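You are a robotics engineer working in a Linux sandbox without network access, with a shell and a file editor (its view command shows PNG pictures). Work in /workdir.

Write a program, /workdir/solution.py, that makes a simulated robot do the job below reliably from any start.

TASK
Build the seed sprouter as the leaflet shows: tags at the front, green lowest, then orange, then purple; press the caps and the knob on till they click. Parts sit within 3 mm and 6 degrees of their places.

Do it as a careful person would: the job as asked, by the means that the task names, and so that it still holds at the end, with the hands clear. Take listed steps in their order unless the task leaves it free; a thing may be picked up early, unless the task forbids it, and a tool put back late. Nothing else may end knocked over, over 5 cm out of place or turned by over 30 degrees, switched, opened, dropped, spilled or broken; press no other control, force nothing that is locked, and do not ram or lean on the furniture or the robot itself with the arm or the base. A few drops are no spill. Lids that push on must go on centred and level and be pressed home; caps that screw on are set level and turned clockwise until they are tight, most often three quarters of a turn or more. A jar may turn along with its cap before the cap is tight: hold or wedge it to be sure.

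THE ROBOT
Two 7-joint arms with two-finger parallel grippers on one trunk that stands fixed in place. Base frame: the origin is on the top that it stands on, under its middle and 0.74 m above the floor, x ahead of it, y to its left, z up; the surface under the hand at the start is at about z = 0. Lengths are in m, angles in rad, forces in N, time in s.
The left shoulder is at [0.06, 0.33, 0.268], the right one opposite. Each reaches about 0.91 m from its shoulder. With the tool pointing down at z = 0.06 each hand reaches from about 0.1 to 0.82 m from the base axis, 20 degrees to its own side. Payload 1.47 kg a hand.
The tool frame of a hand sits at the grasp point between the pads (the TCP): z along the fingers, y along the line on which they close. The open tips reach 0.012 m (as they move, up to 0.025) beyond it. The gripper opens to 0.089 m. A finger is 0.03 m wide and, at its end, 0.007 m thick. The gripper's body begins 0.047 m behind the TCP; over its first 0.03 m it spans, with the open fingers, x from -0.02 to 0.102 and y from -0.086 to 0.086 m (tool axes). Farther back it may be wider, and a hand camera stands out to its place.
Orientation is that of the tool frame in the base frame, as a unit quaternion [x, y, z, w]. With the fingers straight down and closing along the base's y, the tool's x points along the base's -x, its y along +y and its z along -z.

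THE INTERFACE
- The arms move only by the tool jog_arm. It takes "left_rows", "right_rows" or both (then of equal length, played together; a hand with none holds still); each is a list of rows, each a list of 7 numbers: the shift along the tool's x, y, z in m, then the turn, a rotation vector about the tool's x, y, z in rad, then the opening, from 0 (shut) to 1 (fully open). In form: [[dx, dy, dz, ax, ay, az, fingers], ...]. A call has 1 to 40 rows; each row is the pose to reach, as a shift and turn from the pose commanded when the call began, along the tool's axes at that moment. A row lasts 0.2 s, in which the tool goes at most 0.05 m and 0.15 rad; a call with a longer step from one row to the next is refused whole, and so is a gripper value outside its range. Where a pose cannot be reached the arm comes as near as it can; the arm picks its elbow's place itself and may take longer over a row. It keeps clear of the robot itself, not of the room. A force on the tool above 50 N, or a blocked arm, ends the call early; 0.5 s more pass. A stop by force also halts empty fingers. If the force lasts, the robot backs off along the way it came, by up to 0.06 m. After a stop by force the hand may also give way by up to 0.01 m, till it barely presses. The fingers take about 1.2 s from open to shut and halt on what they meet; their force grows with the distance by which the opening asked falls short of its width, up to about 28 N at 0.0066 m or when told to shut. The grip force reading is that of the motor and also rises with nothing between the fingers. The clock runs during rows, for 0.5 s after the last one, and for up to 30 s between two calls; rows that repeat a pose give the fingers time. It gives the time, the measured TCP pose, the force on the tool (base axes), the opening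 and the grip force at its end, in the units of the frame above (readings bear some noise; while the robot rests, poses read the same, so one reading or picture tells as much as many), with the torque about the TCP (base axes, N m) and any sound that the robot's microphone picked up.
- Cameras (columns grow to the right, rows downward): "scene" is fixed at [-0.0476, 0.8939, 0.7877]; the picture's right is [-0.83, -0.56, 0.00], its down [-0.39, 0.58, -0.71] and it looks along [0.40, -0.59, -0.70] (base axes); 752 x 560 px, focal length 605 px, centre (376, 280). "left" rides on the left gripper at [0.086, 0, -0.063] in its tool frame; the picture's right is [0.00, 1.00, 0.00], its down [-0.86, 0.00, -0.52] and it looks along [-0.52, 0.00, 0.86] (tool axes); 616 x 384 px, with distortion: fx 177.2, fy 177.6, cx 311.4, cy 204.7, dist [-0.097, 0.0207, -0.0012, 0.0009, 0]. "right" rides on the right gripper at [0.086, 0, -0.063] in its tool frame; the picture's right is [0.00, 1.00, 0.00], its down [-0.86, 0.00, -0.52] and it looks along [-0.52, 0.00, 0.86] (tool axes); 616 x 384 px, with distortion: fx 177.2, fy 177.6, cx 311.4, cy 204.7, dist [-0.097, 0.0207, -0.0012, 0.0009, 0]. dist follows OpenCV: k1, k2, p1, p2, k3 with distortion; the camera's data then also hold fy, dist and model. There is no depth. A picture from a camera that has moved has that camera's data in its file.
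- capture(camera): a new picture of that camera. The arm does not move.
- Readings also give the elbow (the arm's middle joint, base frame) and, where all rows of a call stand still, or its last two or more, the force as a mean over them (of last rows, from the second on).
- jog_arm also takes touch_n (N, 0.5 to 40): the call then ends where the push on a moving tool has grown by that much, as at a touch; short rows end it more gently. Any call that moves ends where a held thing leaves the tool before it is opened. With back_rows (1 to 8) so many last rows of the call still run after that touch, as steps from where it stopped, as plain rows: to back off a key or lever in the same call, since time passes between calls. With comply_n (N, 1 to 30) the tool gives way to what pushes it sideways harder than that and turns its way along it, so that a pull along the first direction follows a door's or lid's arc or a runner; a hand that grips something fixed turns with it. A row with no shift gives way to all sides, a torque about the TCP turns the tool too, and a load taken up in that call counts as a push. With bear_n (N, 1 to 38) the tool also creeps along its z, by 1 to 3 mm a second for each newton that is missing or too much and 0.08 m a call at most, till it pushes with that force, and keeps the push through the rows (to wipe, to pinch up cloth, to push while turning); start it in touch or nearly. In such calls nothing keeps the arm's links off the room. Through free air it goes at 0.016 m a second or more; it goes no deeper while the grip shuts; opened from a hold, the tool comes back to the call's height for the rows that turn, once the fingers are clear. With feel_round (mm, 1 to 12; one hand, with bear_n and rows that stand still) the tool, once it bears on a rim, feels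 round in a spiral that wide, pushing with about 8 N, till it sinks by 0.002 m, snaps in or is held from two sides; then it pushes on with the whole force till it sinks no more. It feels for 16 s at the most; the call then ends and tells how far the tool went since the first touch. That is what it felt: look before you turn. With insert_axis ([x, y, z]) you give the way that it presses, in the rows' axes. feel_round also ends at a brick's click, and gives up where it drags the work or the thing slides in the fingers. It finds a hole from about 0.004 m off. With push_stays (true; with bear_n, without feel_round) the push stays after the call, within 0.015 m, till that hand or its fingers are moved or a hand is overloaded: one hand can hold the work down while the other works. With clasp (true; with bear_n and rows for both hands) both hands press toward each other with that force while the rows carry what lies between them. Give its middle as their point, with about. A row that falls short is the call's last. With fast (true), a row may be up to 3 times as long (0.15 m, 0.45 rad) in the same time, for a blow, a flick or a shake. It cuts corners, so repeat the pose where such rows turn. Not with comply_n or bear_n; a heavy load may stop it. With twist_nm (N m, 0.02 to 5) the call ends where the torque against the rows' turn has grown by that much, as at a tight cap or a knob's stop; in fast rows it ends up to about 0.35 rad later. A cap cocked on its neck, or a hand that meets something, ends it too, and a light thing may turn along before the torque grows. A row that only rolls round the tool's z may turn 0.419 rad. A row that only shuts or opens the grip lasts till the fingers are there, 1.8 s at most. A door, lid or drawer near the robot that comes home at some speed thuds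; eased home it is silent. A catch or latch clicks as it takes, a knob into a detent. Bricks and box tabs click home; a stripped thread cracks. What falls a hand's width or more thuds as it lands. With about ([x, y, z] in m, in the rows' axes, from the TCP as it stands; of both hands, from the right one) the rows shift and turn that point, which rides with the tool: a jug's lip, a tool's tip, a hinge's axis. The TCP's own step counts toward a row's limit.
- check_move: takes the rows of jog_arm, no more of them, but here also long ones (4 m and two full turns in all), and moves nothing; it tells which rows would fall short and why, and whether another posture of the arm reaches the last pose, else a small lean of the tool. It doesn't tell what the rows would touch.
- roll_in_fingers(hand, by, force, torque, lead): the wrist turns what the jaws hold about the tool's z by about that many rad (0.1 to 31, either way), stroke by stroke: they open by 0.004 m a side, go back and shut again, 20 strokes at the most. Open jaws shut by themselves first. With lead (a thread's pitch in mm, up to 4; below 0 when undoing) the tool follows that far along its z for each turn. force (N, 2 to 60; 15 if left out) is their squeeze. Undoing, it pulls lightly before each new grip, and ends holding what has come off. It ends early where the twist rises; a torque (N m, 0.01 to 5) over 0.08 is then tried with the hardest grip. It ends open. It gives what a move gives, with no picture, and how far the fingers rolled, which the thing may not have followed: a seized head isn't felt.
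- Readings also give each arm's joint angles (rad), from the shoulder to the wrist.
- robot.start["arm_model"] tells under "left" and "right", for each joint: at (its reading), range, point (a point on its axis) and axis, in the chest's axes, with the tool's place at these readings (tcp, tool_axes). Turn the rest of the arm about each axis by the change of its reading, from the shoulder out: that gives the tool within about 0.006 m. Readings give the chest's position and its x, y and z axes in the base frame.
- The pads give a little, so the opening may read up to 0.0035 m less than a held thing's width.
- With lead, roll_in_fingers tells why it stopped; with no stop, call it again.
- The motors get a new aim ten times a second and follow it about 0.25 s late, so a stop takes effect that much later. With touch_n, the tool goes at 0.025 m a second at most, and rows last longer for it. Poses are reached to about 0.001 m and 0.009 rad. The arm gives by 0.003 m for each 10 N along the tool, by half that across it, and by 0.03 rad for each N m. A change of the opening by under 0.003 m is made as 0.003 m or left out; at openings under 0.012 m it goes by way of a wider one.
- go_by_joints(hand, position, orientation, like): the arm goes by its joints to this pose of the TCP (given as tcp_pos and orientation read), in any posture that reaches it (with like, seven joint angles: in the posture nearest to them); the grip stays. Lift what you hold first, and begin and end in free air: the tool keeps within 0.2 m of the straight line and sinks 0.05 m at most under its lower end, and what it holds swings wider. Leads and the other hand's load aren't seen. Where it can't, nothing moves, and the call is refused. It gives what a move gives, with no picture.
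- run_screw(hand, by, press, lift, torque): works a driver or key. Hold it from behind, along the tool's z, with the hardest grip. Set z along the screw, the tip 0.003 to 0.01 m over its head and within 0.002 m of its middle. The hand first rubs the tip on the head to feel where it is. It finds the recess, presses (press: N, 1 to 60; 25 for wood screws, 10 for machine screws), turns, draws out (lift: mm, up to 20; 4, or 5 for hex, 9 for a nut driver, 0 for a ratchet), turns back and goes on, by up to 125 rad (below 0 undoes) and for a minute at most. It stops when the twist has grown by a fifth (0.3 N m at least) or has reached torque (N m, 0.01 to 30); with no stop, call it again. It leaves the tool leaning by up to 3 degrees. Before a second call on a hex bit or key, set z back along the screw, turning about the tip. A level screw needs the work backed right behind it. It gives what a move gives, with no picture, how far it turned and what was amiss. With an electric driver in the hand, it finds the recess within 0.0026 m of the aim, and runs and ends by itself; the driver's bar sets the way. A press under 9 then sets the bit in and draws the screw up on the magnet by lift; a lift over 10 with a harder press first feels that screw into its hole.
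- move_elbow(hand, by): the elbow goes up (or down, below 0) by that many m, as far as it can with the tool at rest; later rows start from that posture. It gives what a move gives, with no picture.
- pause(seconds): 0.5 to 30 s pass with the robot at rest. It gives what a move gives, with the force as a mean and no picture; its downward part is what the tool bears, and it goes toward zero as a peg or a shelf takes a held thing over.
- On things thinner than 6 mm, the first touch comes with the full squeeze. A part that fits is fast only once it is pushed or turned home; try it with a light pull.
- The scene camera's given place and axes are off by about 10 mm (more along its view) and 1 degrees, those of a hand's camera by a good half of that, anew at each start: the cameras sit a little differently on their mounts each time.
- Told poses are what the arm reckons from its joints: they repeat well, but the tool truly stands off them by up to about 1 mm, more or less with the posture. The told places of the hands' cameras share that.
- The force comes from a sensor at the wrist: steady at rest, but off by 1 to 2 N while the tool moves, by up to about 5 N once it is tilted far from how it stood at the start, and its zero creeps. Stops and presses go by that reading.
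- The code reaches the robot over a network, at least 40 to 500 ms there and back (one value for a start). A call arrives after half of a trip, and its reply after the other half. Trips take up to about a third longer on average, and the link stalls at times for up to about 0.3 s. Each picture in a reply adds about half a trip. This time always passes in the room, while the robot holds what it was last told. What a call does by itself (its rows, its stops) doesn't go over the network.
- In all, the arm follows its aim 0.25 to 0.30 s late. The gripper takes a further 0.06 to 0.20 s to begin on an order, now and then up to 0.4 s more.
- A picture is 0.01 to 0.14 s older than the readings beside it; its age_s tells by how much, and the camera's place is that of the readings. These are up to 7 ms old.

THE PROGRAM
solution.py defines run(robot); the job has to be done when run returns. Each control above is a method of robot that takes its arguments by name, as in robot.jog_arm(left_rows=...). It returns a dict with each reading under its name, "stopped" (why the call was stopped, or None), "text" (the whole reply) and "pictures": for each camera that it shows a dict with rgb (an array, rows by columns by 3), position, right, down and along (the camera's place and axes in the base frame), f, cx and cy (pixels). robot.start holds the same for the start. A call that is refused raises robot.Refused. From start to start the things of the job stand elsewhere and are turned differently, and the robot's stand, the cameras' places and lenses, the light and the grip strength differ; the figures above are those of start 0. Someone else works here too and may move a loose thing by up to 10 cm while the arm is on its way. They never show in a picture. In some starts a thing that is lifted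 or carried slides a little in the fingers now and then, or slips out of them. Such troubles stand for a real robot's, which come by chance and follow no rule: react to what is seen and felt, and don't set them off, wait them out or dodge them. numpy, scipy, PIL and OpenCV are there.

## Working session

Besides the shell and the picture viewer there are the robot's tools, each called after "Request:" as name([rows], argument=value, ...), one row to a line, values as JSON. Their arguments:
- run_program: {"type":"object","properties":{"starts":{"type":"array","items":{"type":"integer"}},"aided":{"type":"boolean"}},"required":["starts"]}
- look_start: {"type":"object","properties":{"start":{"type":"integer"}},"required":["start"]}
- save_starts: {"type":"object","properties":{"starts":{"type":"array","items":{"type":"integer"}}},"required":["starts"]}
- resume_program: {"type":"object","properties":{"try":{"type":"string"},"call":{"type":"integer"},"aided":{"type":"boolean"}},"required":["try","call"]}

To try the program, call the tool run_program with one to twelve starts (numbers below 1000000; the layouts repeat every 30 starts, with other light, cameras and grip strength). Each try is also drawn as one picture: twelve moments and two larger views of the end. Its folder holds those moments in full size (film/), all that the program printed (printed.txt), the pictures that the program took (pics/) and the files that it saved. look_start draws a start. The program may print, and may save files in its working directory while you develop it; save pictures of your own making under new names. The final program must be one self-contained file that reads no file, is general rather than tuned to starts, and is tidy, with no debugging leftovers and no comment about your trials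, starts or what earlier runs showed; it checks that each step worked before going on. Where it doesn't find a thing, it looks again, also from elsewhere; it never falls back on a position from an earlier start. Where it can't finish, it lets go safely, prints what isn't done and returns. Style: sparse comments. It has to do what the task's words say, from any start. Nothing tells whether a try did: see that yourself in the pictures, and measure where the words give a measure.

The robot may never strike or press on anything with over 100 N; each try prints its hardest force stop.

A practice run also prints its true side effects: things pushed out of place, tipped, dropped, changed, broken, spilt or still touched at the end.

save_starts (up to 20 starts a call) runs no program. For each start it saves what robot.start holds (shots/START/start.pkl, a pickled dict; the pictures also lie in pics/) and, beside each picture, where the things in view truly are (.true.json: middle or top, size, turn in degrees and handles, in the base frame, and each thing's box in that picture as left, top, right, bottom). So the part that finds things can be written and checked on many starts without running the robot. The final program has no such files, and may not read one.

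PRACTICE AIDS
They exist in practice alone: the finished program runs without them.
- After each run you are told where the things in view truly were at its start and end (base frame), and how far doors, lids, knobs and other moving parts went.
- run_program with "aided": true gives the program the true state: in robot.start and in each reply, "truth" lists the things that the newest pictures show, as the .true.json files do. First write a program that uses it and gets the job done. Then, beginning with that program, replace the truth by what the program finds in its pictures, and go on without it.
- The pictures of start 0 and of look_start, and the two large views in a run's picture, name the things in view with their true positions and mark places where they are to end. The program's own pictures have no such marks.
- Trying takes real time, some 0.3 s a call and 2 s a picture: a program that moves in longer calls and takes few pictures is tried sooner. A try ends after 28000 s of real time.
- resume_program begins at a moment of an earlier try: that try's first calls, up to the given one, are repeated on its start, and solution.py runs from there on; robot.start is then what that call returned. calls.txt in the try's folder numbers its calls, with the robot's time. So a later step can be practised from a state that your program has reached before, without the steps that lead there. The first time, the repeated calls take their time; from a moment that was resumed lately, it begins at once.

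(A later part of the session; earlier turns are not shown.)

```bash
cd /workdir && ls && wc -l src/*.py && cat src/00_geom.py src/10_models.py
```

```text
__pycache__
build.sh
cal0.py
dev_log.py
dev_resume.py
dev_survey.py
ed.py
ex_base.py
fake.py
kin.py
lay.py
layouts.pkl
lg.sh
meas.py
meas2.py
meas3.py
mklay.py
pics
resume.txt
runs
shots
sm.py
solution.py
src
start0
t.py
thold.py
tmouth.py
tstock.py
util.py
v
   75 src/00_geom.py
  136 src/10_models.py
  247 src/20_vision.py
  207 src/30_arm.py
  110 src/40_motion.py
  234 src/50_finding.py
  154 src/60_planning.py
  265 src/70_task.py
 1428 total
"""Builds the three-storey seed sprouter. Poses are 4 x 4 matrices in the base frame."""
from collections import namedtuple
from contextlib import suppress
from itertools import product

import cv2
import numpy as np
from scipy.spatial.transform import Rotation

MM = 0.001
PI = np.pi
DEG = PI / 180
EX, EY, EZ = np.eye(3)
inv = np.linalg.inv
norm = np.linalg.norm


def wrap(angle, period=2 * PI):
    return (angle + period / 2) % period - period / 2


def shift(x=0.0, y=0.0, z=0.0):
    T = np.eye(4)
    T[:3, 3] = x, y, z
    return T


def turn(vector):
    T = np.eye(4)
    T[:3, :3] = cv2.Rodrigues(np.asarray(vector, float))[0]
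    return T


def twist(v):
    return shift(*v[:3]) @ turn(v[3:6])


def untwist(T):
    return np.r_[T[:3, 3], Rotation.from_matrix(T[:3, :3]).as_rotvec()]


def flat(x, y, z, yaw):
    return shift(x, y, z) @ turn(EZ * yaw)


def yaw_of(T):
    return np.arctan2(T[1, 0], T[0, 0])


def apply(T, points):
    return np.asarray(points) @ T[:3, :3].T + T[:3, 3]


def raised(T, height):
    return shift(z=height) @ T


def gap(A, B):
    v = untwist(inv(A) @ B)
    return norm(v[:3]), norm(v[3:])


def box(x0, x1, y0, y1, z0, z1):
    """Corners of a box whose bounds are given in mm."""
    return np.array([[x, y, z] for x in (x0, x1) for y in (y0, y1) for z in (z0, z1)]) * MM


def slab(half, z0, z1):
    return box(-half, half, -half, half, z0, z1)


def cylinder(radius, z0, z1, x=0.0, y=0.0):
    a = np.arange(32) * PI / 16
    return np.vstack([np.c_[x + radius * np.cos(a), y + radius * np.sin(a), np.full(32, z)]
                      for z in (z0, z1)]) * MM


# Colour changes met when crossing an edge from outside to inside.
PALE = np.array([-0.3, 0.3, 1.0])
MINT = np.array([-1.0, 0.8, 0.4])
GREEN = np.array([-1.0, 1.0, 0.0])
RED = np.array([0.5, -1.0, 0.0])
PURPLE = np.array([0.0, -1.0, 1.0])
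ORANGE = np.array([0.8, 0.0, -1.2])
DARK = np.full(3, -1 / 3)


def dots(xs, ys, zs):
    return np.array([[x, y, z] for x in xs for y in ys for z in zs]) * MM


def quartered(points):
    return [apply(turn(EZ * k * PI / 2), points) for k in range(4)]


def squares(halves, z):
    return np.vstack([side for h in halves
                      for side in quartered(dots(np.linspace(-h, h, h // 3 + 2)[1:], [h], [z]))])


def circles(radii, z, x=0.0, y=0.0):
    return np.vstack([cylinder(r, z, z, x, y)[:32:2] for r in radii])


class Kind:
    """Shape of a part; the origin is under its middle and its front faces -y.

    bodies are convex pieces seen by their silhouette and marks flat figures on upward faces.
    paint tells which colour is seen where. front is the feature that shows which way the part
    faces: its colour, points on it, points beside it and its normal. folds is the symmetry about z.
    """

    def __init__(self, name, solids, bodies=(), paint=(), marks=(), front=None, folds=1):
        self.name, self.bodies, self.marks = name, list(bodies), list(marks)
        self.paint, self.front, self.folds = list(paint), front, folds
        self.middles = np.array([s.mean(0) for s in solids])
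        self.halves = np.array([np.ptp(s, axis=0) / 2 for s in solids])
        self.corners = np.vstack(solids)
        self.height = self.corners[:, 2].max()
        self.radius = norm(self.corners[:, :2], axis=1).max()
        self.points = np.vstack([
            dots(*[np.linspace(a, b, int((b - a) / 20) + 2) for a, b in zip(s[0] / MM, s[-1] / MM)])
            for s in solids])


def plate_kind(name, half, height, colour, contrast):
    plate = box(-half, half, -1.5, 1.5, 0, height)
    paint = [(colour, dots(range(2 - half, half - 1, 3), [0], [height - 3]))]
    return Kind(name, [plate], [(plate, contrast)], paint, folds=2)


def round_kind(name, radius, height, colour, contrast):
    body = np.vstack([cylinder(radius, 1, height - 1), cylinder(radius - 1, 0, height)])
    paint = [(colour, cylinder(radius * 0.6, 3, height - 3)[::4])]
    return Kind(name, [slab(radius, 0, height)], [(body, contrast)], paint, folds=24)


BASIN = Kind("basin", [slab(72, 0, 10), slab(64, 10, 46)],
             [(slab(64, 10, 46), GREEN), (slab(71.7, 1, 9.5), GREEN)],
             [("teal", squares([48, 55, 62], 28)), ("wood", squares([75, 81, 87], 28))],
             front=("pale", dots(range(-30, 31, 6), [-64], [20, 32]),
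                    dots([-50, -43, 43, 50], [-64], [20, 32]), 0.5 * EZ - EY))
HOLDER = box(-20.5, 20.5, -83, -73.2, 8, 21)
TRAY = Kind("tray",
            [slab(53, 0, 6), box(-58, -55, -58, 58, 6, 42), box(55, 58, -58, 58, 6, 42),
             box(-58, 58, -58, -55, 6, 42), box(-58, 58, 55, 58, 6, 42), HOLDER,
             box(-20.5, 20.5, -75, -56, 8, 11), box(22, 30, 22, 30, 6, 21)],
            [(np.vstack([slab(58, 6, 42), slab(53, 0, 0)]), MINT), (HOLDER, PALE)],
            [("pale", squares([30, 46, 51, 56], 8)), ("pale", squares([46, 51, 56], 40)),
             ("wood", squares([63, 68, 73], 24))],
            marks=[(box(-17.4, 17.4, -79.8, -76.2, 21, 21), DARK)],
            front=("pale", dots(range(-18, 19, 6), [-81.4, -74.7], [21]),
                   dots([-34, -28, 28, 34], [-81.4, -74.7], [21]), EZ))
SIEVE = Kind("sieve", [slab(51, 0, 6), box(-1.5, 1.5, -49, 49, 6, 28)], [(slab(51, 4.5, 6), PALE)],
             [("white", squares([15, 35, 42, 48], 6)), ("wood", squares([55, 60, 65], 6))],
             marks=[(cylinder(8.5, 6, 6, 26, 26), DARK)],
             front=("wood", circles([2, 4], 4, 26, 26), circles([13], 6, 26, 26), EZ))
LID = Kind("lid", [slab(58, 0, 10), slab(5, 10, 25)], [(slab(58, 6, 10), GREEN)],
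           [("green", squares([15, 30, 48, 54], 9)), ("wood", squares([62, 67, 72], 9))],
           marks=[(bar, DARK) for y in (37, 43)
                  for bar in quartered(box(-20, 20, y - 1, y + 1, 10.2, 10.2))], folds=4)
DIVIDER = plate_kind("divider", 49, 22, "green", GREEN)
TAGS = [plate_kind(colour + " tag", 17, 26, colour, contrast)
        for colour, contrast in (("green", GREEN), ("orange", ORANGE), ("purple", PURPLE))]
CAP = round_kind("cap", 7.3, 24, "red", RED)
KNOB = round_kind("knob", 12, 24, "white", PALE)
ROUND = CAP, KNOB
SLOTS = (40, -40, 0)
RACK = Kind("rack", [box(-113, 63.5, -55, 55, 0, 12.5)],
            paint=[("wood", dots(range(-110, 61, 10), [-60, -20, 20, 60], [19]))])
SPROUTER = Kind("sprouter", [box(-60, 60, -83, 60, 0, 165)])
LEAN = turn(-EX * 30 * DEG)
LEAFLET = Kind("leaflet", [box(-212, 212, 15 * k, 175, 26 * k, 26 * k + 28) for k in range(10)],
               [(apply(LEAN, box(-210, 210, 0, 0, 3, 297)), PALE)],
               [("white", apply(LEAN, dots(range(-204, 205, 8), [0], [10, 60]))),
                ("wood", dots(range(-204, 205, 8), [-8, -16], [0])),
                ("wood", dots([-222, -232, 222, 232], range(0, 50, 8), [0]))])


class Thing:
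    def __init__(self, kind, pose):
        self.kind, self.pose = kind, pose
        self.base, self.checked, self.failed = self, False, []

    @property
    def middle(self):
        return apply(self.pose, EZ * self.kind.height / 2)


class Boxes:
    """The solids of some things, for distance and line-of-sight queries."""

    def __init__(self, things):
        frames = [inv(t.pose @ shift(*m)) for t in things for m in t.kind.middles]
        self.frames = np.array(frames).reshape(-1, 4, 4)
        self.halves = np.array([h for t in things for h in t.kind.halves]).reshape(-1, 1, 3)

    def local(self, points):
        return points @ self.frames[:, :3, :3].transpose(0, 2, 1) + self.frames[:, None, :3, 3]

    def distance(self, points):
        d = abs(self.local(points)) - self.halves
        return (norm(np.maximum(d, 0), axis=2) + np.minimum(d.max(2), 0)).min(0, initial=1.0)

    def hide(self, eye, points, grow):
        start = self.local(eye[None])
        way = self.local(points) - start + 1e-12
        halves = np.maximum(self.halves + grow, 1e-5)
        a, b = (-halves - start) / way, (halves - start) / way
        enter, leave = np.minimum(a, b).max(2), np.maximum(a, b).min(2)
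        return ((enter < leave) & (leave > 0) & (enter < 1)).any(0)
```

```bash
cd /workdir && cat src/20_vision.py
```

```text
ON_TABLE = np.array([0.02, 0.02, 1e-6, 1e-6, 1e-6, 0.2])
UNSEEN = 0.35
MOUNT_ERROR = np.array([0.006, 0.006, 0.008, 0.012, 0.012, 0.012])


def ramp(x, zero, one):
    return np.clip((x - zero) / (one - zero), 0, 1)


def colour_maps(image):
    red, green, blue = np.log(image + 8).transpose(2, 0, 1)
    g, b, tint = green - red, blue - red, green - blue
    wood = ramp(g, -0.12, -0.22) * ramp(g, -0.75, -0.6) * ramp(tint, 0.1, 0.22)
    light = image.max(2) / np.median(np.append(image[..., 0][wood > 0.9], 170))
    plain = ramp(g, -0.22, -0.12) * ramp(g, 0.2, 0.1) * ramp(b, -0.55, -0.38)
    maps = {"wood": wood,
            "pale": ramp(g, -0.25, -0.15) * ramp(g, 0.25, 0.15) * ramp(light, 0.35, 0.65),
            "white": plain * ramp(light, 0.85, 1.1),
            "green": ramp(g, -0.15, 0.02) * ramp(tint, 0.3, 0.45),
            "teal": ramp(g, -0.02, 0.08) * ramp(tint, 0.6, 0.45) * ramp(light, 1.05, 0.85),
            "red": ramp(g, -0.7, -0.9) * ramp(b, -0.75, -1.0),
            "purple": ramp(g, -0.3, -0.45) * ramp(tint, 0.1, -0.15),
            "orange": ramp(g, -0.3, -0.4) * ramp(g, -0.95, -0.8) * ramp(tint, 0.4, 0.7)}
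    return {name: np.float32(values) for name, values in maps.items()}


def sample(image, uv, method=cv2.INTER_LINEAR):
    return cv2.remap(image, np.float32(uv), None, method)


def lever(frame, points, gradient):
    """How a measure with this gradient changes when the points move by a twist in frame."""
    g = gradient @ frame[:3, :3]
    return np.c_[g, np.cross(apply(inv(frame), points), g)]


class Shot:
    """A hand camera's picture; free marks the pixels that the robot does not cover."""

    def __init__(self, picture, arm, links):
        self.arm = arm
        self.told = np.eye(4)
        self.told[:3] = np.transpose([picture[k] for k in ("right", "down", "along", "position")])
        self.lens = np.array([[picture["f"], 0, picture["cx"] - 0.5],
                              [0, picture["fy"], picture["cy"] - 0.5], [0, 0, 1]])
        self.dist = np.array(picture["dist"])
        self.image = cv2.GaussianBlur(np.float32(picture["rgb"]), (0, 0), 0.6)
        self.colours = colour_maps(self.image)
        self.free = self.uncovered(arm.hand(arm.pose)[:-2], links)

    def uncovered(self, hand, links):
        rows, columns = self.image.shape[:2]
        uv = np.dstack(np.meshgrid(np.arange(0.5, columns, 2), np.arange(0.5, rows, 2)))
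        rays = cv2.undistortPoints(uv.reshape(-1, 1, 2), self.lens, self.dist)[:, 0]
        rays = np.c_[rays, np.ones(len(rays))]
        rays /= norm(rays, axis=1, keepdims=True)

        def covered(balls, grow):
            centres = apply(inv(self.pose), balls[:, :3])
            limit = np.sqrt(np.maximum((centres ** 2).sum(1) - (balls[:, 3] + grow) ** 2, 0))
            hit = (rays @ centres.T > limit).any(1).reshape(uv.shape[:2])
            return cv2.resize(np.uint8(hit), (columns, rows), interpolation=cv2.INTER_NEAREST)

        fingers = cv2.dilate(covered(hand, 0.012) & (self.image.max(2) < 40), np.ones((5, 5)))
        free = np.float32((fingers | covered(hand, 0.002) | covered(links, -0.005)) == 0)
        free[:3] = free[-45:] = free[:, :3] = free[:, -3:] = 0
        return free

    @property
    def pose(self):
        return self.told @ twist(self.arm.mount)

    @property
    def eye(self):
        return self.pose[:3, 3]

    def project(self, points):
        q = apply(inv(self.pose), points)
        x, y = (np.clip(q[..., k] / np.maximum(q[..., 2], 1e-6), -5, 5) for k in (0, 1))
        k1, k2, p1, p2, k3 = self.dist
        r = x * x + y * y
        scale = 1 + r * (k1 + r * (k2 + r * k3)) + 2 * (p1 * y + p2 * x)
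        bent = np.stack([x * scale + p2 * r, y * scale + p1 * r], -1)
        return bent @ self.lens[:2, :2] + self.lens[:2, 2]

    def outline(self, corners):
        """Points along the silhouette of a convex body, and its direction at each."""
        q = apply(inv(self.pose), corners)
        if q[:, 2].min() < 0.01:
            return np.zeros((2, 0, 3))
        a = corners[cv2.convexHull(np.float32(q[:, :2] / q[:, 2:]), returnPoints=False)[:, 0]]
        b = np.roll(a, -1, axis=0)
        lengths = np.minimum(norm(self.project(b) - self.project(a), axis=1), 160) + 1e-9
        along = np.arange(1.5, lengths.sum(), 3)
        side = np.searchsorted(lengths.cumsum(), along)
        rest = (lengths.cumsum()[side] - along) / lengths[side]
        return b[side] - (b - a)[side] * rest[:, None], (b - a)[side]

    def edges(self, thing, own, others, radius):
        """The thing's edge points in view: gradient and offset (px) to the picture's edges."""
        eye = self.eye
        close = radius <= 3 and norm(thing.middle - eye) < 0.25
        pieces = []
        for figures, depth in ((thing.kind.bodies, 2), (thing.kind.marks * int(close), 1)):
            for corners, contrast in figures:
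                points, ways = self.outline(apply(thing.pose, corners))
                keep = ~own.hide(eye, eye + (points - eye) * depth, -0.6 * MM)
                pieces.append(np.c_[points, ways, np.tile(contrast, (len(points), 1))][keep])
        pieces = np.vstack(pieces + [np.zeros((0, 9))])
        if len(pieces):
            free = sample(self.free, self.project(pieces[None, :, :3]))[0] > 0.99
            pieces = pieces[free & ~others.hide(eye, pieces[:, :3], MM)]
        if not len(pieces):
            return None
        points, ways, contrast = np.hsplit(pieces, 3)
        uv = self.project(points)
        outward = (self.project(points + 1e-3 * ways) - uv)[:, ::-1] * [1, -1]
        outward /= norm(outward, axis=1, keepdims=True) + 1e-12
        steps = np.arange(-radius - 1, radius + 1.01, 0.25)
        profile = sample(self.image, uv[:, None] + steps[:, None] * outward[:, None], cv2.INTER_CUBIC)
        rise = np.einsum("nsc,nc->ns", profile[:, :-4] - profile[:, 4:], contrast)
        before, at, after, steps = rise[:, :-2], rise[:, 1:-1], rise[:, 2:], steps[3:-3]
        merit = at * np.exp(-0.5 * (steps / radius) ** 2) * (at >= np.maximum(before, after)) * (at > 6)
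        best = np.arange(len(points)), merit.argmax(1)
        bend = np.minimum(before - 2 * at + after, -1e-6)[best]
        offset = steps[best[1]] + 0.125 * (before - after)[best] / bend
        gradient = np.transpose([((self.project(points + 1e-5 * e) - uv) * outward).sum(1) / 1e-5
                                 for e in np.eye(3)])
        return points, gradient, np.where(merit[best] > 0, offset, 1e3)


def move_group(group, T):
    for thing in group:
        thing.pose = T @ thing.pose


def adjust(groups, shots, scene, radii, freedom=ON_TABLE, frame=None, arms=()):
    """Fit rigid groups of things, and the camera mounts of arms, to the edges in the shots.

    Returns the share of each group's visible outline that lies on an edge.
    """
    sigma = np.concatenate([freedom] * len(groups) + [MOUNT_ERROR] * len(arms))
    total = np.concatenate([np.zeros(6 * len(groups))] + [arm.mount for arm in arms])
    for radius in radii:
        frames = [shift(*g[0].middle) if frame is None else frame for g in groups]
        rows = [np.zeros((0, len(sigma) + 2))]
        for k, thing in [(k, thing) for k, group in enumerate(groups) for thing in group]:
            others = Boxes([t for t in {*scene, *groups[k]} if t is not thing])
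            own = Boxes([t for t in groups[k] if len(t.kind.bodies + t.kind.marks) > 1])
            for shot in shots:
                found = shot.edges(thing, own, others, radius)
                if found:
                    points, gradient, offset = found
                    block = np.zeros((len(points), len(sigma) // 6, 6))
                    block[:, k] = lever(frames[k], points, gradient)
                    if shot.arm in arms:
                        block[:, len(groups) + arms.index(shot.arm)] = -lever(shot.pose, points, gradient)
                    rows.append(np.c_[block.reshape(len(points), -1), offset, np.full(len(points), k)])
        rows = np.vstack(rows)
        J, offset, owner = rows[:, :-2], rows[:, -2], rows[:, -1]
        step = np.zeros(len(sigma))
        for scale in radius * np.array([0.8, 0.5, 0.35, 0.25, 0.25]):
            weight = (offset < 100) / (1 + ((J @ step - offset) / scale) ** 2)
            step = np.linalg.solve(J.T * weight @ J + np.diag(sigma ** -2.0),
                                   J.T @ (weight * offset) - total / sigma ** 2)
        total += step
        for group, F, v in zip(groups, frames, step.reshape(-1, 6)):
            move_group(group, F @ twist(v) @ inv(F))
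        for arm, v in zip(arms, step.reshape(-1, 6)[len(groups):]):
            arm.mount = arm.mount + v
    agrees = abs(J @ step - offset) < 1.0
    return [agrees[owner == k].sum() / ((owner == k).sum() + 2) for k in range(len(groups))]


def blend(shots, weights, colour, points):
    values = [sample(shot.colours[colour], shot.project(points)) for shot in shots]
    return (np.einsum("s...,s...", weights, values) + 1e-3 * UNSEEN) / (np.sum(weights, 0) + 1e-3)


def steepness(shot, points, facing=EZ):
    way = shot.eye - points
    cosine = np.maximum(way @ facing / norm(way, axis=-1), 0)
    return sample(shot.free, shot.project(points)) * cosine ** 6


def coverage(shots, boxes, colour, points, facing=EZ):
    """How much of these points is seen in that colour."""
    weights = [steepness(s, points[None], facing) * ~boxes.hide(s.eye, points, -0.6 * MM)
               for s in shots]
    return blend(shots, weights, colour, points[None]).mean()


def paint_of(group):
    """Colours and where they are to be seen; small parts stand out against the table."""
    group = group if group[0].kind is RACK else group[:1]
    paint = [(colour, apply(t.pose, points)) for t in group for colour, points in t.kind.paint]
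    if len(paint) == 1:
        around = group[0].middle + dots(range(-60, 61, 3), range(-60, 61, 3), [0])
        paint.append(("wood", around[abs(Boxes(group).distance(around) - 5 * MM) < 3 * MM]))
    return [(colour, np.vstack([p for c, p in paint if c == colour])) for colour in dict(paint)]


class Chart:
    """Shots laid onto level planes around a point and blended, steep views counting most."""

    def __init__(self, shots, boxes, middle, reach, cell):
        self.shots, self.cell, self.layers = shots, cell, {}
        xs, ys = (np.arange(m - r, m + r, cell) for m, r in zip(middle, reach))
        self.grid = np.stack(np.meshgrid(xs, ys, [0.0], indexing="ij"), -1)[:, :, 0]
        coarse = self.grid[2::4, 2::4] + 0.01 * EZ
        self.open = [cv2.resize(np.float32(~boxes.hide(s.eye, coarse.reshape(-1, 3), 0))
                                .reshape(coarse.shape[:2]), (len(ys), len(xs))) for s in shots]

    def layer(self, colour, z):
        if (colour, z) not in self.layers:
            points = self.grid + z * EZ
            weights = [steepness(s, points) * seen for s, seen in zip(self.shots, self.open)]
            self.layers[colour, z] = np.float32(blend(self.shots, weights, colour, points))
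        return self.layers[colour, z]

    def match(self, colour, points):
        n = int(abs(points[:, :2]).max() / self.cell) + 1
        cells, levels = np.int32(np.round(points[:, :2] / self.cell)) + n, points[:, 2].round(2)
        score = 0
        for level in np.unique(levels):
            kernel = np.zeros((2 * n + 1, 2 * n + 1), np.float32)
            np.add.at(kernel, tuple(cells[levels == level].T), 1 / len(points))
            layer = self.layer(colour, points[levels == level, 2].mean().round(3))
            score = score + cv2.filter2D(layer, -1, kernel, borderType=cv2.BORDER_CONSTANT)
        return score

    def peaks(self, group, count):
        """The level moves that bring a group onto the places which look most like it."""
        home, paint = shift(*-group[0].middle[:2]), paint_of(group)
        step, span = {CAP: (30, 180), KNOB: (45, 180), RACK: (4, 360),
                      LEAFLET: (4, 360)}.get(group[0].kind, (6, 90))
        turns = [turn(EZ * yaw * DEG) @ home for yaw in range(0, span, step)]
        scores = np.array([np.prod([self.match(c, apply(T, p)) for c, p in paint], 0) for T in turns])
        best, found = scores.max(0), []
        for _ in range(count):
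            i, j = np.unravel_index(best.argmax(), best.shape)
            if best[i, j] > 0.05:
                found.append(shift(*self.grid[i, j]) @ turns[scores[:, i, j].argmax()])
            best[norm(self.grid - self.grid[i, j], axis=2) < max(group[0].kind.radius, 0.018)] = 0
        return found
```

```bash
cd /workdir && cat src/30_arm.py src/40_motion.py
```

```text
UPPER_ARM = np.array([0.0525, 0, 0.293])
FOREARM = np.array([-0.0775, 0, 0.3425])
WRIST_TO_TCP = np.array([-0.076, 0, 0.2468])
HALF_TURN = np.diag([-1.0, -1.0, 1.0])
LOWEST = np.array([-2.6, -1.9, -1.6, 0.55, -1.9, -0.6, -2.95])
HIGHEST = np.array([2.6, 1.9, 1.6, 3.05, 1.9, 2.6, 2.95])
DOWN = turn(EX * PI)
TIP = 0.025
FULL_OPENING = 0.0888
POLE = Thing(Kind("pole", [box(-150, 52, -52, 52, 0, 70), box(-150, 72, -32, 32, 60, 103),
                           box(-150, 20, -30, 30, 103, 900)]), np.eye(4))


class Trouble(Exception):
    """A step did not go as planned."""


class Blocked(Trouble):
    """An arm cannot get to where it should."""


class Lost(Trouble):
    """A thing cannot be found."""


class Dropped(Trouble):
    """The fingers no longer hold their part."""


def about_z(a):
    c, s, o = np.cos(a), np.sin(a), np.zeros_like(a)
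    return np.stack([c, -s, o, s, c, o, o, o, o + 1], -1).reshape(np.shape(a) + (3, 3))


def about_y(a):
    c, s, o = np.cos(a), np.sin(a), np.zeros_like(a)
    return np.stack([c, o, s, o, o + 1, o, -s, o, c], -1).reshape(np.shape(a) + (3, 3))


def hand_balls(opening):
    """Spheres (x, y, z, radius) that fill the gripper, in the tool frame."""
    w = opening / MM / 2
    half = [(x, w + 3.5, z, 3.5) for x in (-11.5, -4, 4, 11.5) for z in (21.5, 15, 9)]
    half += [(x, w + 6, z, 6) for x in (-9, 0, 9) for z in (3, -5, -13)]
    half += [(x, w + 9, -22, 10) for x in (-8, 8)]
    half += [(0, 22 + w, -38, 16), (0, 40 + 0.65 * w, -56, 18)]
    half += [(x, 26, z, 25) for x in (-15, 15) for z in (-74, -110, -145)]
    balls = half + [(x, -y, z, r) for x, y, z, r in half] + [(60, 0, -98, 12), (88, 0, -72, 20)]
    return np.array(balls) * MM


def moved(T, balls):
    return np.c_[apply(T, balls[:, :3]), balls[:, 3]]


def ball_gap(A, B):
    return (norm(A[:, None, :3] - B[None, :, :3], axis=2) - A[:, None, 3] - B[None, :, 3]).min()


def line(A, B, step=0.04, swing=0.13):
    v = untwist(inv(A) @ B)
    n = int(max(norm(v[:3]) / step, norm(v[3:]) / swing)) + 1
    return [A @ twist(v * k / n) for k in range(1, n + 1)]


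def heard_click(reply):
    return any(row.startswith("heard") and ("snap" in row or "click" in row)
               for row in reply["text"].splitlines())


class Arm:
    def __init__(self, robot, side):
        self.robot, self.side = robot, side
        model = robot.start["arm_model"][side]
        self.shoulder = np.add(robot.start["chest position"], model["point"][0])
        self.outward = np.sign(self.shoulder[1])
        self.signs = np.where(np.arange(7) % 2, 1, np.sign(model["axis"][0][2]))
        self.column = np.array([[*self.shoulder[:2], z, 0.062] for z in np.arange(0, 0.3, 0.04)])
        self.mount = np.zeros(6)
        self.held = self.hold = self.first_hold = None
        self.read(robot.start)
        self.aim, self.opening = self.pose, self.width

    def read(self, reply):
        self.q = np.array(reply[self.side + "_joint angles"])
        self.pose = self.forward(self.q)[0]
        self.pose[:3, 3] = reply[self.side + "_tcp_pos"]
        self.width = reply[self.side + "_gripper_width"]
        self.force = np.array(reply[self.side + "_wrist_force"])
        if self.held:
            self.held.pose = self.pose @ self.hold

    def forward(self, q):
        """The tool pose, and spheres around the links from the shoulder out."""
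        q = q * self.signs
        upper = about_z(q[0]) @ about_y(q[1]) @ about_z(q[2])
        fore = upper @ about_y(q[3])
        hand = fore @ about_z(q[4]) @ about_y(q[5])
        elbow = self.shoulder + upper @ UPPER_ARM
        wrist = elbow + fore @ FOREARM
        T = shift(*(wrist + hand @ WRIST_TO_TCP))
        T[:3, :3] = hand @ about_z(q[6]) @ HALF_TURN
        balls = [[*(self.shoulder + upper[:, 2] * z), 0.085] for z in (0, 0.1, 0.2)]
        balls += [[*elbow, 0.085]]
        balls += [[*(wrist - fore[:, 2] * z), 0.07] for z in (0.27, 0.18, 0.09, 0)]
        balls += [[*(T[:3, 3] - T[:3, 2] * z), 0.05] for z in (0.26, 0.19)]
        return T, np.array(balls)

    def posture(self, T):
        """The most relaxed joint angles for a tool pose and their cost, or None."""
        q7 = np.linspace(LOWEST[6], HIGHEST[6], 237)
        hand = T[:3, :3] @ HALF_TURN @ about_z(-q7)
        v = (self.shoulder - T[:3, 3]) @ hand + WRIST_TO_TCP
        a, b = norm(UPPER_ARM), norm(FOREARM)
        straight = np.arctan2(*UPPER_ARM[::2]) - np.arctan2(*FOREARM[::2])
        found = []
        with np.errstate(invalid="ignore"):
            q4 = straight + np.arccos(((v * v).sum(1) - a * a - b * b) / (2 * a * b))
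            u = -FOREARM - about_y(-q4) @ UPPER_ARM
            bend = np.arccos(u[:, 2] / np.hypot(v[:, 0], v[:, 2]))
            for way in (1, -1):
                q6 = wrap(np.arctan2(-v[:, 0], v[:, 2]) + way * bend)
                w = np.einsum("nij,nj->ni", about_y(q6), v)
                q5 = wrap(np.arctan2(0, u[:, 0]) - np.arctan2(w[:, 1], w[:, 0]))
                R = hand @ about_y(-q6) @ about_z(-q5) @ about_y(-q4)
                for s in (1, -1):
                    found.append(np.c_[np.arctan2(s * R[:, 1, 2], s * R[:, 0, 2]),
                                       s * np.arccos(R[:, 2, 2]),
                                       np.arctan2(s * R[:, 2, 1], -s * R[:, 2, 0]), q4, q5, q6, q7])
        Q = np.vstack(found)
        # With the upper arm upright, joints 1 and 3 share an axis.
        share = Q[:, 2] * (abs(Q[:, 1]) < 0.06)
        Q[:, 0], Q[:, 2] = wrap(Q[:, 0] + share), Q[:, 2] - share
        Q[:, 1] *= np.cos(share)
        Q = Q[((Q >= LOWEST) & (Q <= HIGHEST)).all(1)]
        if not len(Q):
            return None
        cost = (0.5 * Q[:, 2] ** 2 + 8 * (np.sin(Q[:, 1]) * np.sin(Q[:, 2])) ** 2
                + 0.15 * Q[:, 4] ** 2 + 2 * np.maximum(abs(Q[:, 6]) - 2.2, 0) ** 2
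                + 3 * np.maximum(1.1 - Q[:, 3], 0) ** 2 + 10 * np.maximum(Q[:, 3] - 2.8, 0) ** 2)
        return Q[cost.argmin()] * self.signs, cost.min()

    @property
    def load(self):
        return apply(self.hold, self.held.kind.points) if self.held else None

    def hand(self, T, opening=None):
        return moved(T, hand_balls(max(self.width, self.opening) if opening is None else opening))

    def balls(self, q):
        T, links = self.forward(q)
        return np.vstack([links, self.hand(T)])

    def jog(self, poses, **options):
        """Play tool poses as rows, keeping track of the pose that is commanded."""
        for first in range(0, len(poses), 40):
            part = poses[first:first + 40]
            fingers = min(self.opening / FULL_OPENING, 1.0)
            rows = [untwist(inv(self.aim) @ T).tolist() + [float(fingers)] for T in part]
            reply = self.robot.jog_arm(**{self.side + "_rows": rows}, **options)
            self.read(reply)
            if reply["stopped"]:
                way = [T for A, B in zip([self.aim] + part, part) for T in line(A, B, 0.3 * MM, 0.01)]
                self.aim = min(way, key=lambda T: np.dot(gap(T, self.pose), (1, 0.1)))
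            else:
                self.aim = part[-1]
            error = untwist(inv(self.aim) @ self.pose)
            if norm(self.force) < 3 and not reply["stopped"]:
                astray = norm(error[:3]) > 1.5 * MM or norm(error[3:]) > 0.015
                self.aim = self.aim @ twist(error * (1 if astray else 0.2))
            if self.held and (self.width < 1.2 * MM or "left the tool" in reply["text"]):
                raise Dropped("the %s left the fingers" % self.held.kind.name)
            if reply["stopped"]:
                break
        return reply

    def follow(self, poses):
        reply = self.jog(poses)
        distance, angle = gap(self.pose, poses[-1])
        if reply["stopped"] or distance > 6 * MM or angle > 0.04:
            self.aim = self.pose
            raise Blocked("the %s arm did not arrive (%s)" % (self.side, reply["stopped"]))

    def move(self, *stops, step=0.04):
        self.follow([T for A, B in zip((self.aim,) + stops, stops) for T in line(A, B, step)])

    def feel(self, T, force, step=2 * MM):
        """Go slowly toward T until the push has grown by force."""
        return self.jog(line(self.aim, T, step), touch_n=force)

    def press(self, limit, travel):
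        """Push down a little harder each time until something clicks, then ease off."""
        start, zero, clicked = self.aim, self.force[2], False
        while not clicked and self.force[2] - zero < limit and self.pose[2, 3] > start[2, 3] - travel:
            reply = self.jog([raised(self.aim, -1.5 * MM)] * 2)
            clicked = heard_click(reply)
            self.note("press", self.force, (self.pose - start)[:3, 3] / MM)
            if reply["stopped"]:
                break
        self.jog([raised(self.aim, self.pose[2, 3] - self.aim[2, 3])])
        return clicked

    def grip(self, opening):
        self.opening = opening
        return self.jog([self.aim])


def tool_down(x, y, z, camera_side):
    return flat(x, y, z, camera_side) @ DOWN


class Room:
    """What stands on the table, and how the arms get around it."""

    def __init__(self, robot):
        self.robot = robot
        self.arms = [Arm(robot, "left"), Arm(robot, "right")]
        self.things = []

    def other(self, arm):
        return self.arms[arm is self.arms[0]]

    def obstacles(self, *ignored, extra=()):
        skip = ignored + tuple(arm.held for arm in self.arms)
        return Boxes([t for t in self.things if t not in skip] + [POLE, *extra])

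    def clearance(self, arm, q, boxes, T=None, opening=None, load=None):
        """Least room around an arm and its load, leaving out the other arm's moving links."""
        reached, links = arm.forward(q)
        T = reached if T is None else T
        hand = arm.hand(T, opening)
        if load is not None:
            hand = np.vstack([hand, np.c_[apply(T, load), np.zeros(len(load))]])
        balls = np.vstack([links[3:], hand])
        room = np.minimum(boxes.distance(balls[:, :3]), balls[:, 2]) - balls[:, 3]
        own = np.vstack([arm.column, links[:3] - [0, 0, 0, 0.02]])
        return min(room.min(), ball_gap(hand, own) - 0.015,
                   ball_gap(balls, self.other(arm).column) - 0.02)

    def route(self, arm, goal):
        """Joint angles along a clear way to goal, lifted at its ends as far as needed."""
        end = arm.posture(goal)
        if end is None:
            raise Blocked("the %s arm cannot reach that far" % arm.side)
        boxes, load = self.obstacles(), arm.load
        rooms = [self.clearance(arm, q, boxes, load=load) for q in (arm.q, end[0])]
        ends = np.array([arm.pose[:3, 3], goal[:3, 3]])

        def clear(q, margin):
            away = norm(arm.forward(q)[0][:3, 3] - ends, axis=1)
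            need = min(margin, *(np.array(rooms) - 4 * MM + 4 * margin * away))
            return self.clearance(arm, q, boxes, load=load) >= need

        def above(T, z, pull):
            inward = np.r_[(arm.shoulder - T[:3, 3])[:2], 0]
            inward *= 1 - 0.4 / norm(inward)
            for share in np.linspace(pull, 1, 6):
                found = arm.posture(shift(*inward * share) @ raised(T, max(z - T[2, 3], 0)))
                if found and found[1] < end[1] + 1.5:
                    return [found[0]]
            return []

        lifts = [(z, pull) for pull in (0, 1) for z in (0.14, 0.2, 0.26, 0.32, 0.38)]
        for roll_at, margin, lift in product((None, 0.5, 1, 0), (0.03, 0.012), [None] + lifts):
            ups = [above(T, *lift) if lift and (lift[1] or T[2, 3] < lift[0]) else []
                   for T in (arm.pose, goal)]
            out, back = [arm.q] + ups[0], ups[1] + [end[0]]
            if roll_at is not None:
                q = out[-1] + roll_at * (back[0] - out[-1])
                out += [np.r_[q[:6], out[-1][6]], np.r_[q[:6], back[0][6]]]
            stops = out + back
            way = []
            for a, b in zip(stops, stops[1:]):
                length = gap(arm.forward(a)[0], arm.forward(b)[0])[0]
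                n = int(max(abs(b - a).max() / 0.12, length / 0.03)) + 1
                way += list(np.linspace(a, b, n + 1)[1:])
            if all(clear(q, margin) for q in way):
                return way
        raise Blocked("no clear way for the %s arm" % arm.side)

    def make_way(self, arm, postures):
        """Swing the other arm aside if it stands near these postures of arm."""
        other = self.other(arm)
        swept = np.vstack([arm.balls(q) for q in postures])
        best, choice = ball_gap(swept, other.balls(other.q)[3:]), None
        for bearing in np.array([0, 25, 45, 65, 85]) * DEG * other.outward:
            if best > (0.09 if choice is None else 0.16):
                break
            x, y = other.shoulder[:2] + 0.38 * np.array([np.cos(bearing), np.sin(bearing)])
            roll = np.clip(other.q[6] * other.signs[6], -2, 2)
            T = tool_down(x, y, 0.34, bearing - roll)
            room = ball_gap(swept, other.balls(other.posture(T)[0])[3:])
            if room > best + 0.01:
                best, choice = room, T
        if choice is not None:
            self.drive(other, self.route(other, choice), choice)

    def drive(self, arm, way, goal):
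        stops = [arm.forward(q)[0] for q in way[:-1]] + [goal]
        arm.follow([T for A, B in zip([arm.aim] + stops, stops) for T in line(A, B, 0.045, 0.14)])
        if norm(arm.forward(arm.q)[1][3] - arm.forward(way[-1])[1][3]) > 0.06:
            try:
                arm.read(self.robot.go_by_joints(
                    hand=arm.side, position=goal[:3, 3].tolist(), like=way[-1].tolist(),
                    orientation=Rotation.from_matrix(goal[:3, :3]).as_quat().tolist()))
                arm.aim = arm.pose
            except self.robot.Refused:
                pass

    def travel(self, arm, goal, then=()):
        """Go to goal; then names tool poses that are to follow from there."""
        way = self.route(arm, goal)
        later = [found[0] for found in map(arm.posture, then) if found]
        self.make_way(arm, way[::-2] + later)
        self.drive(arm, way, goal)
```

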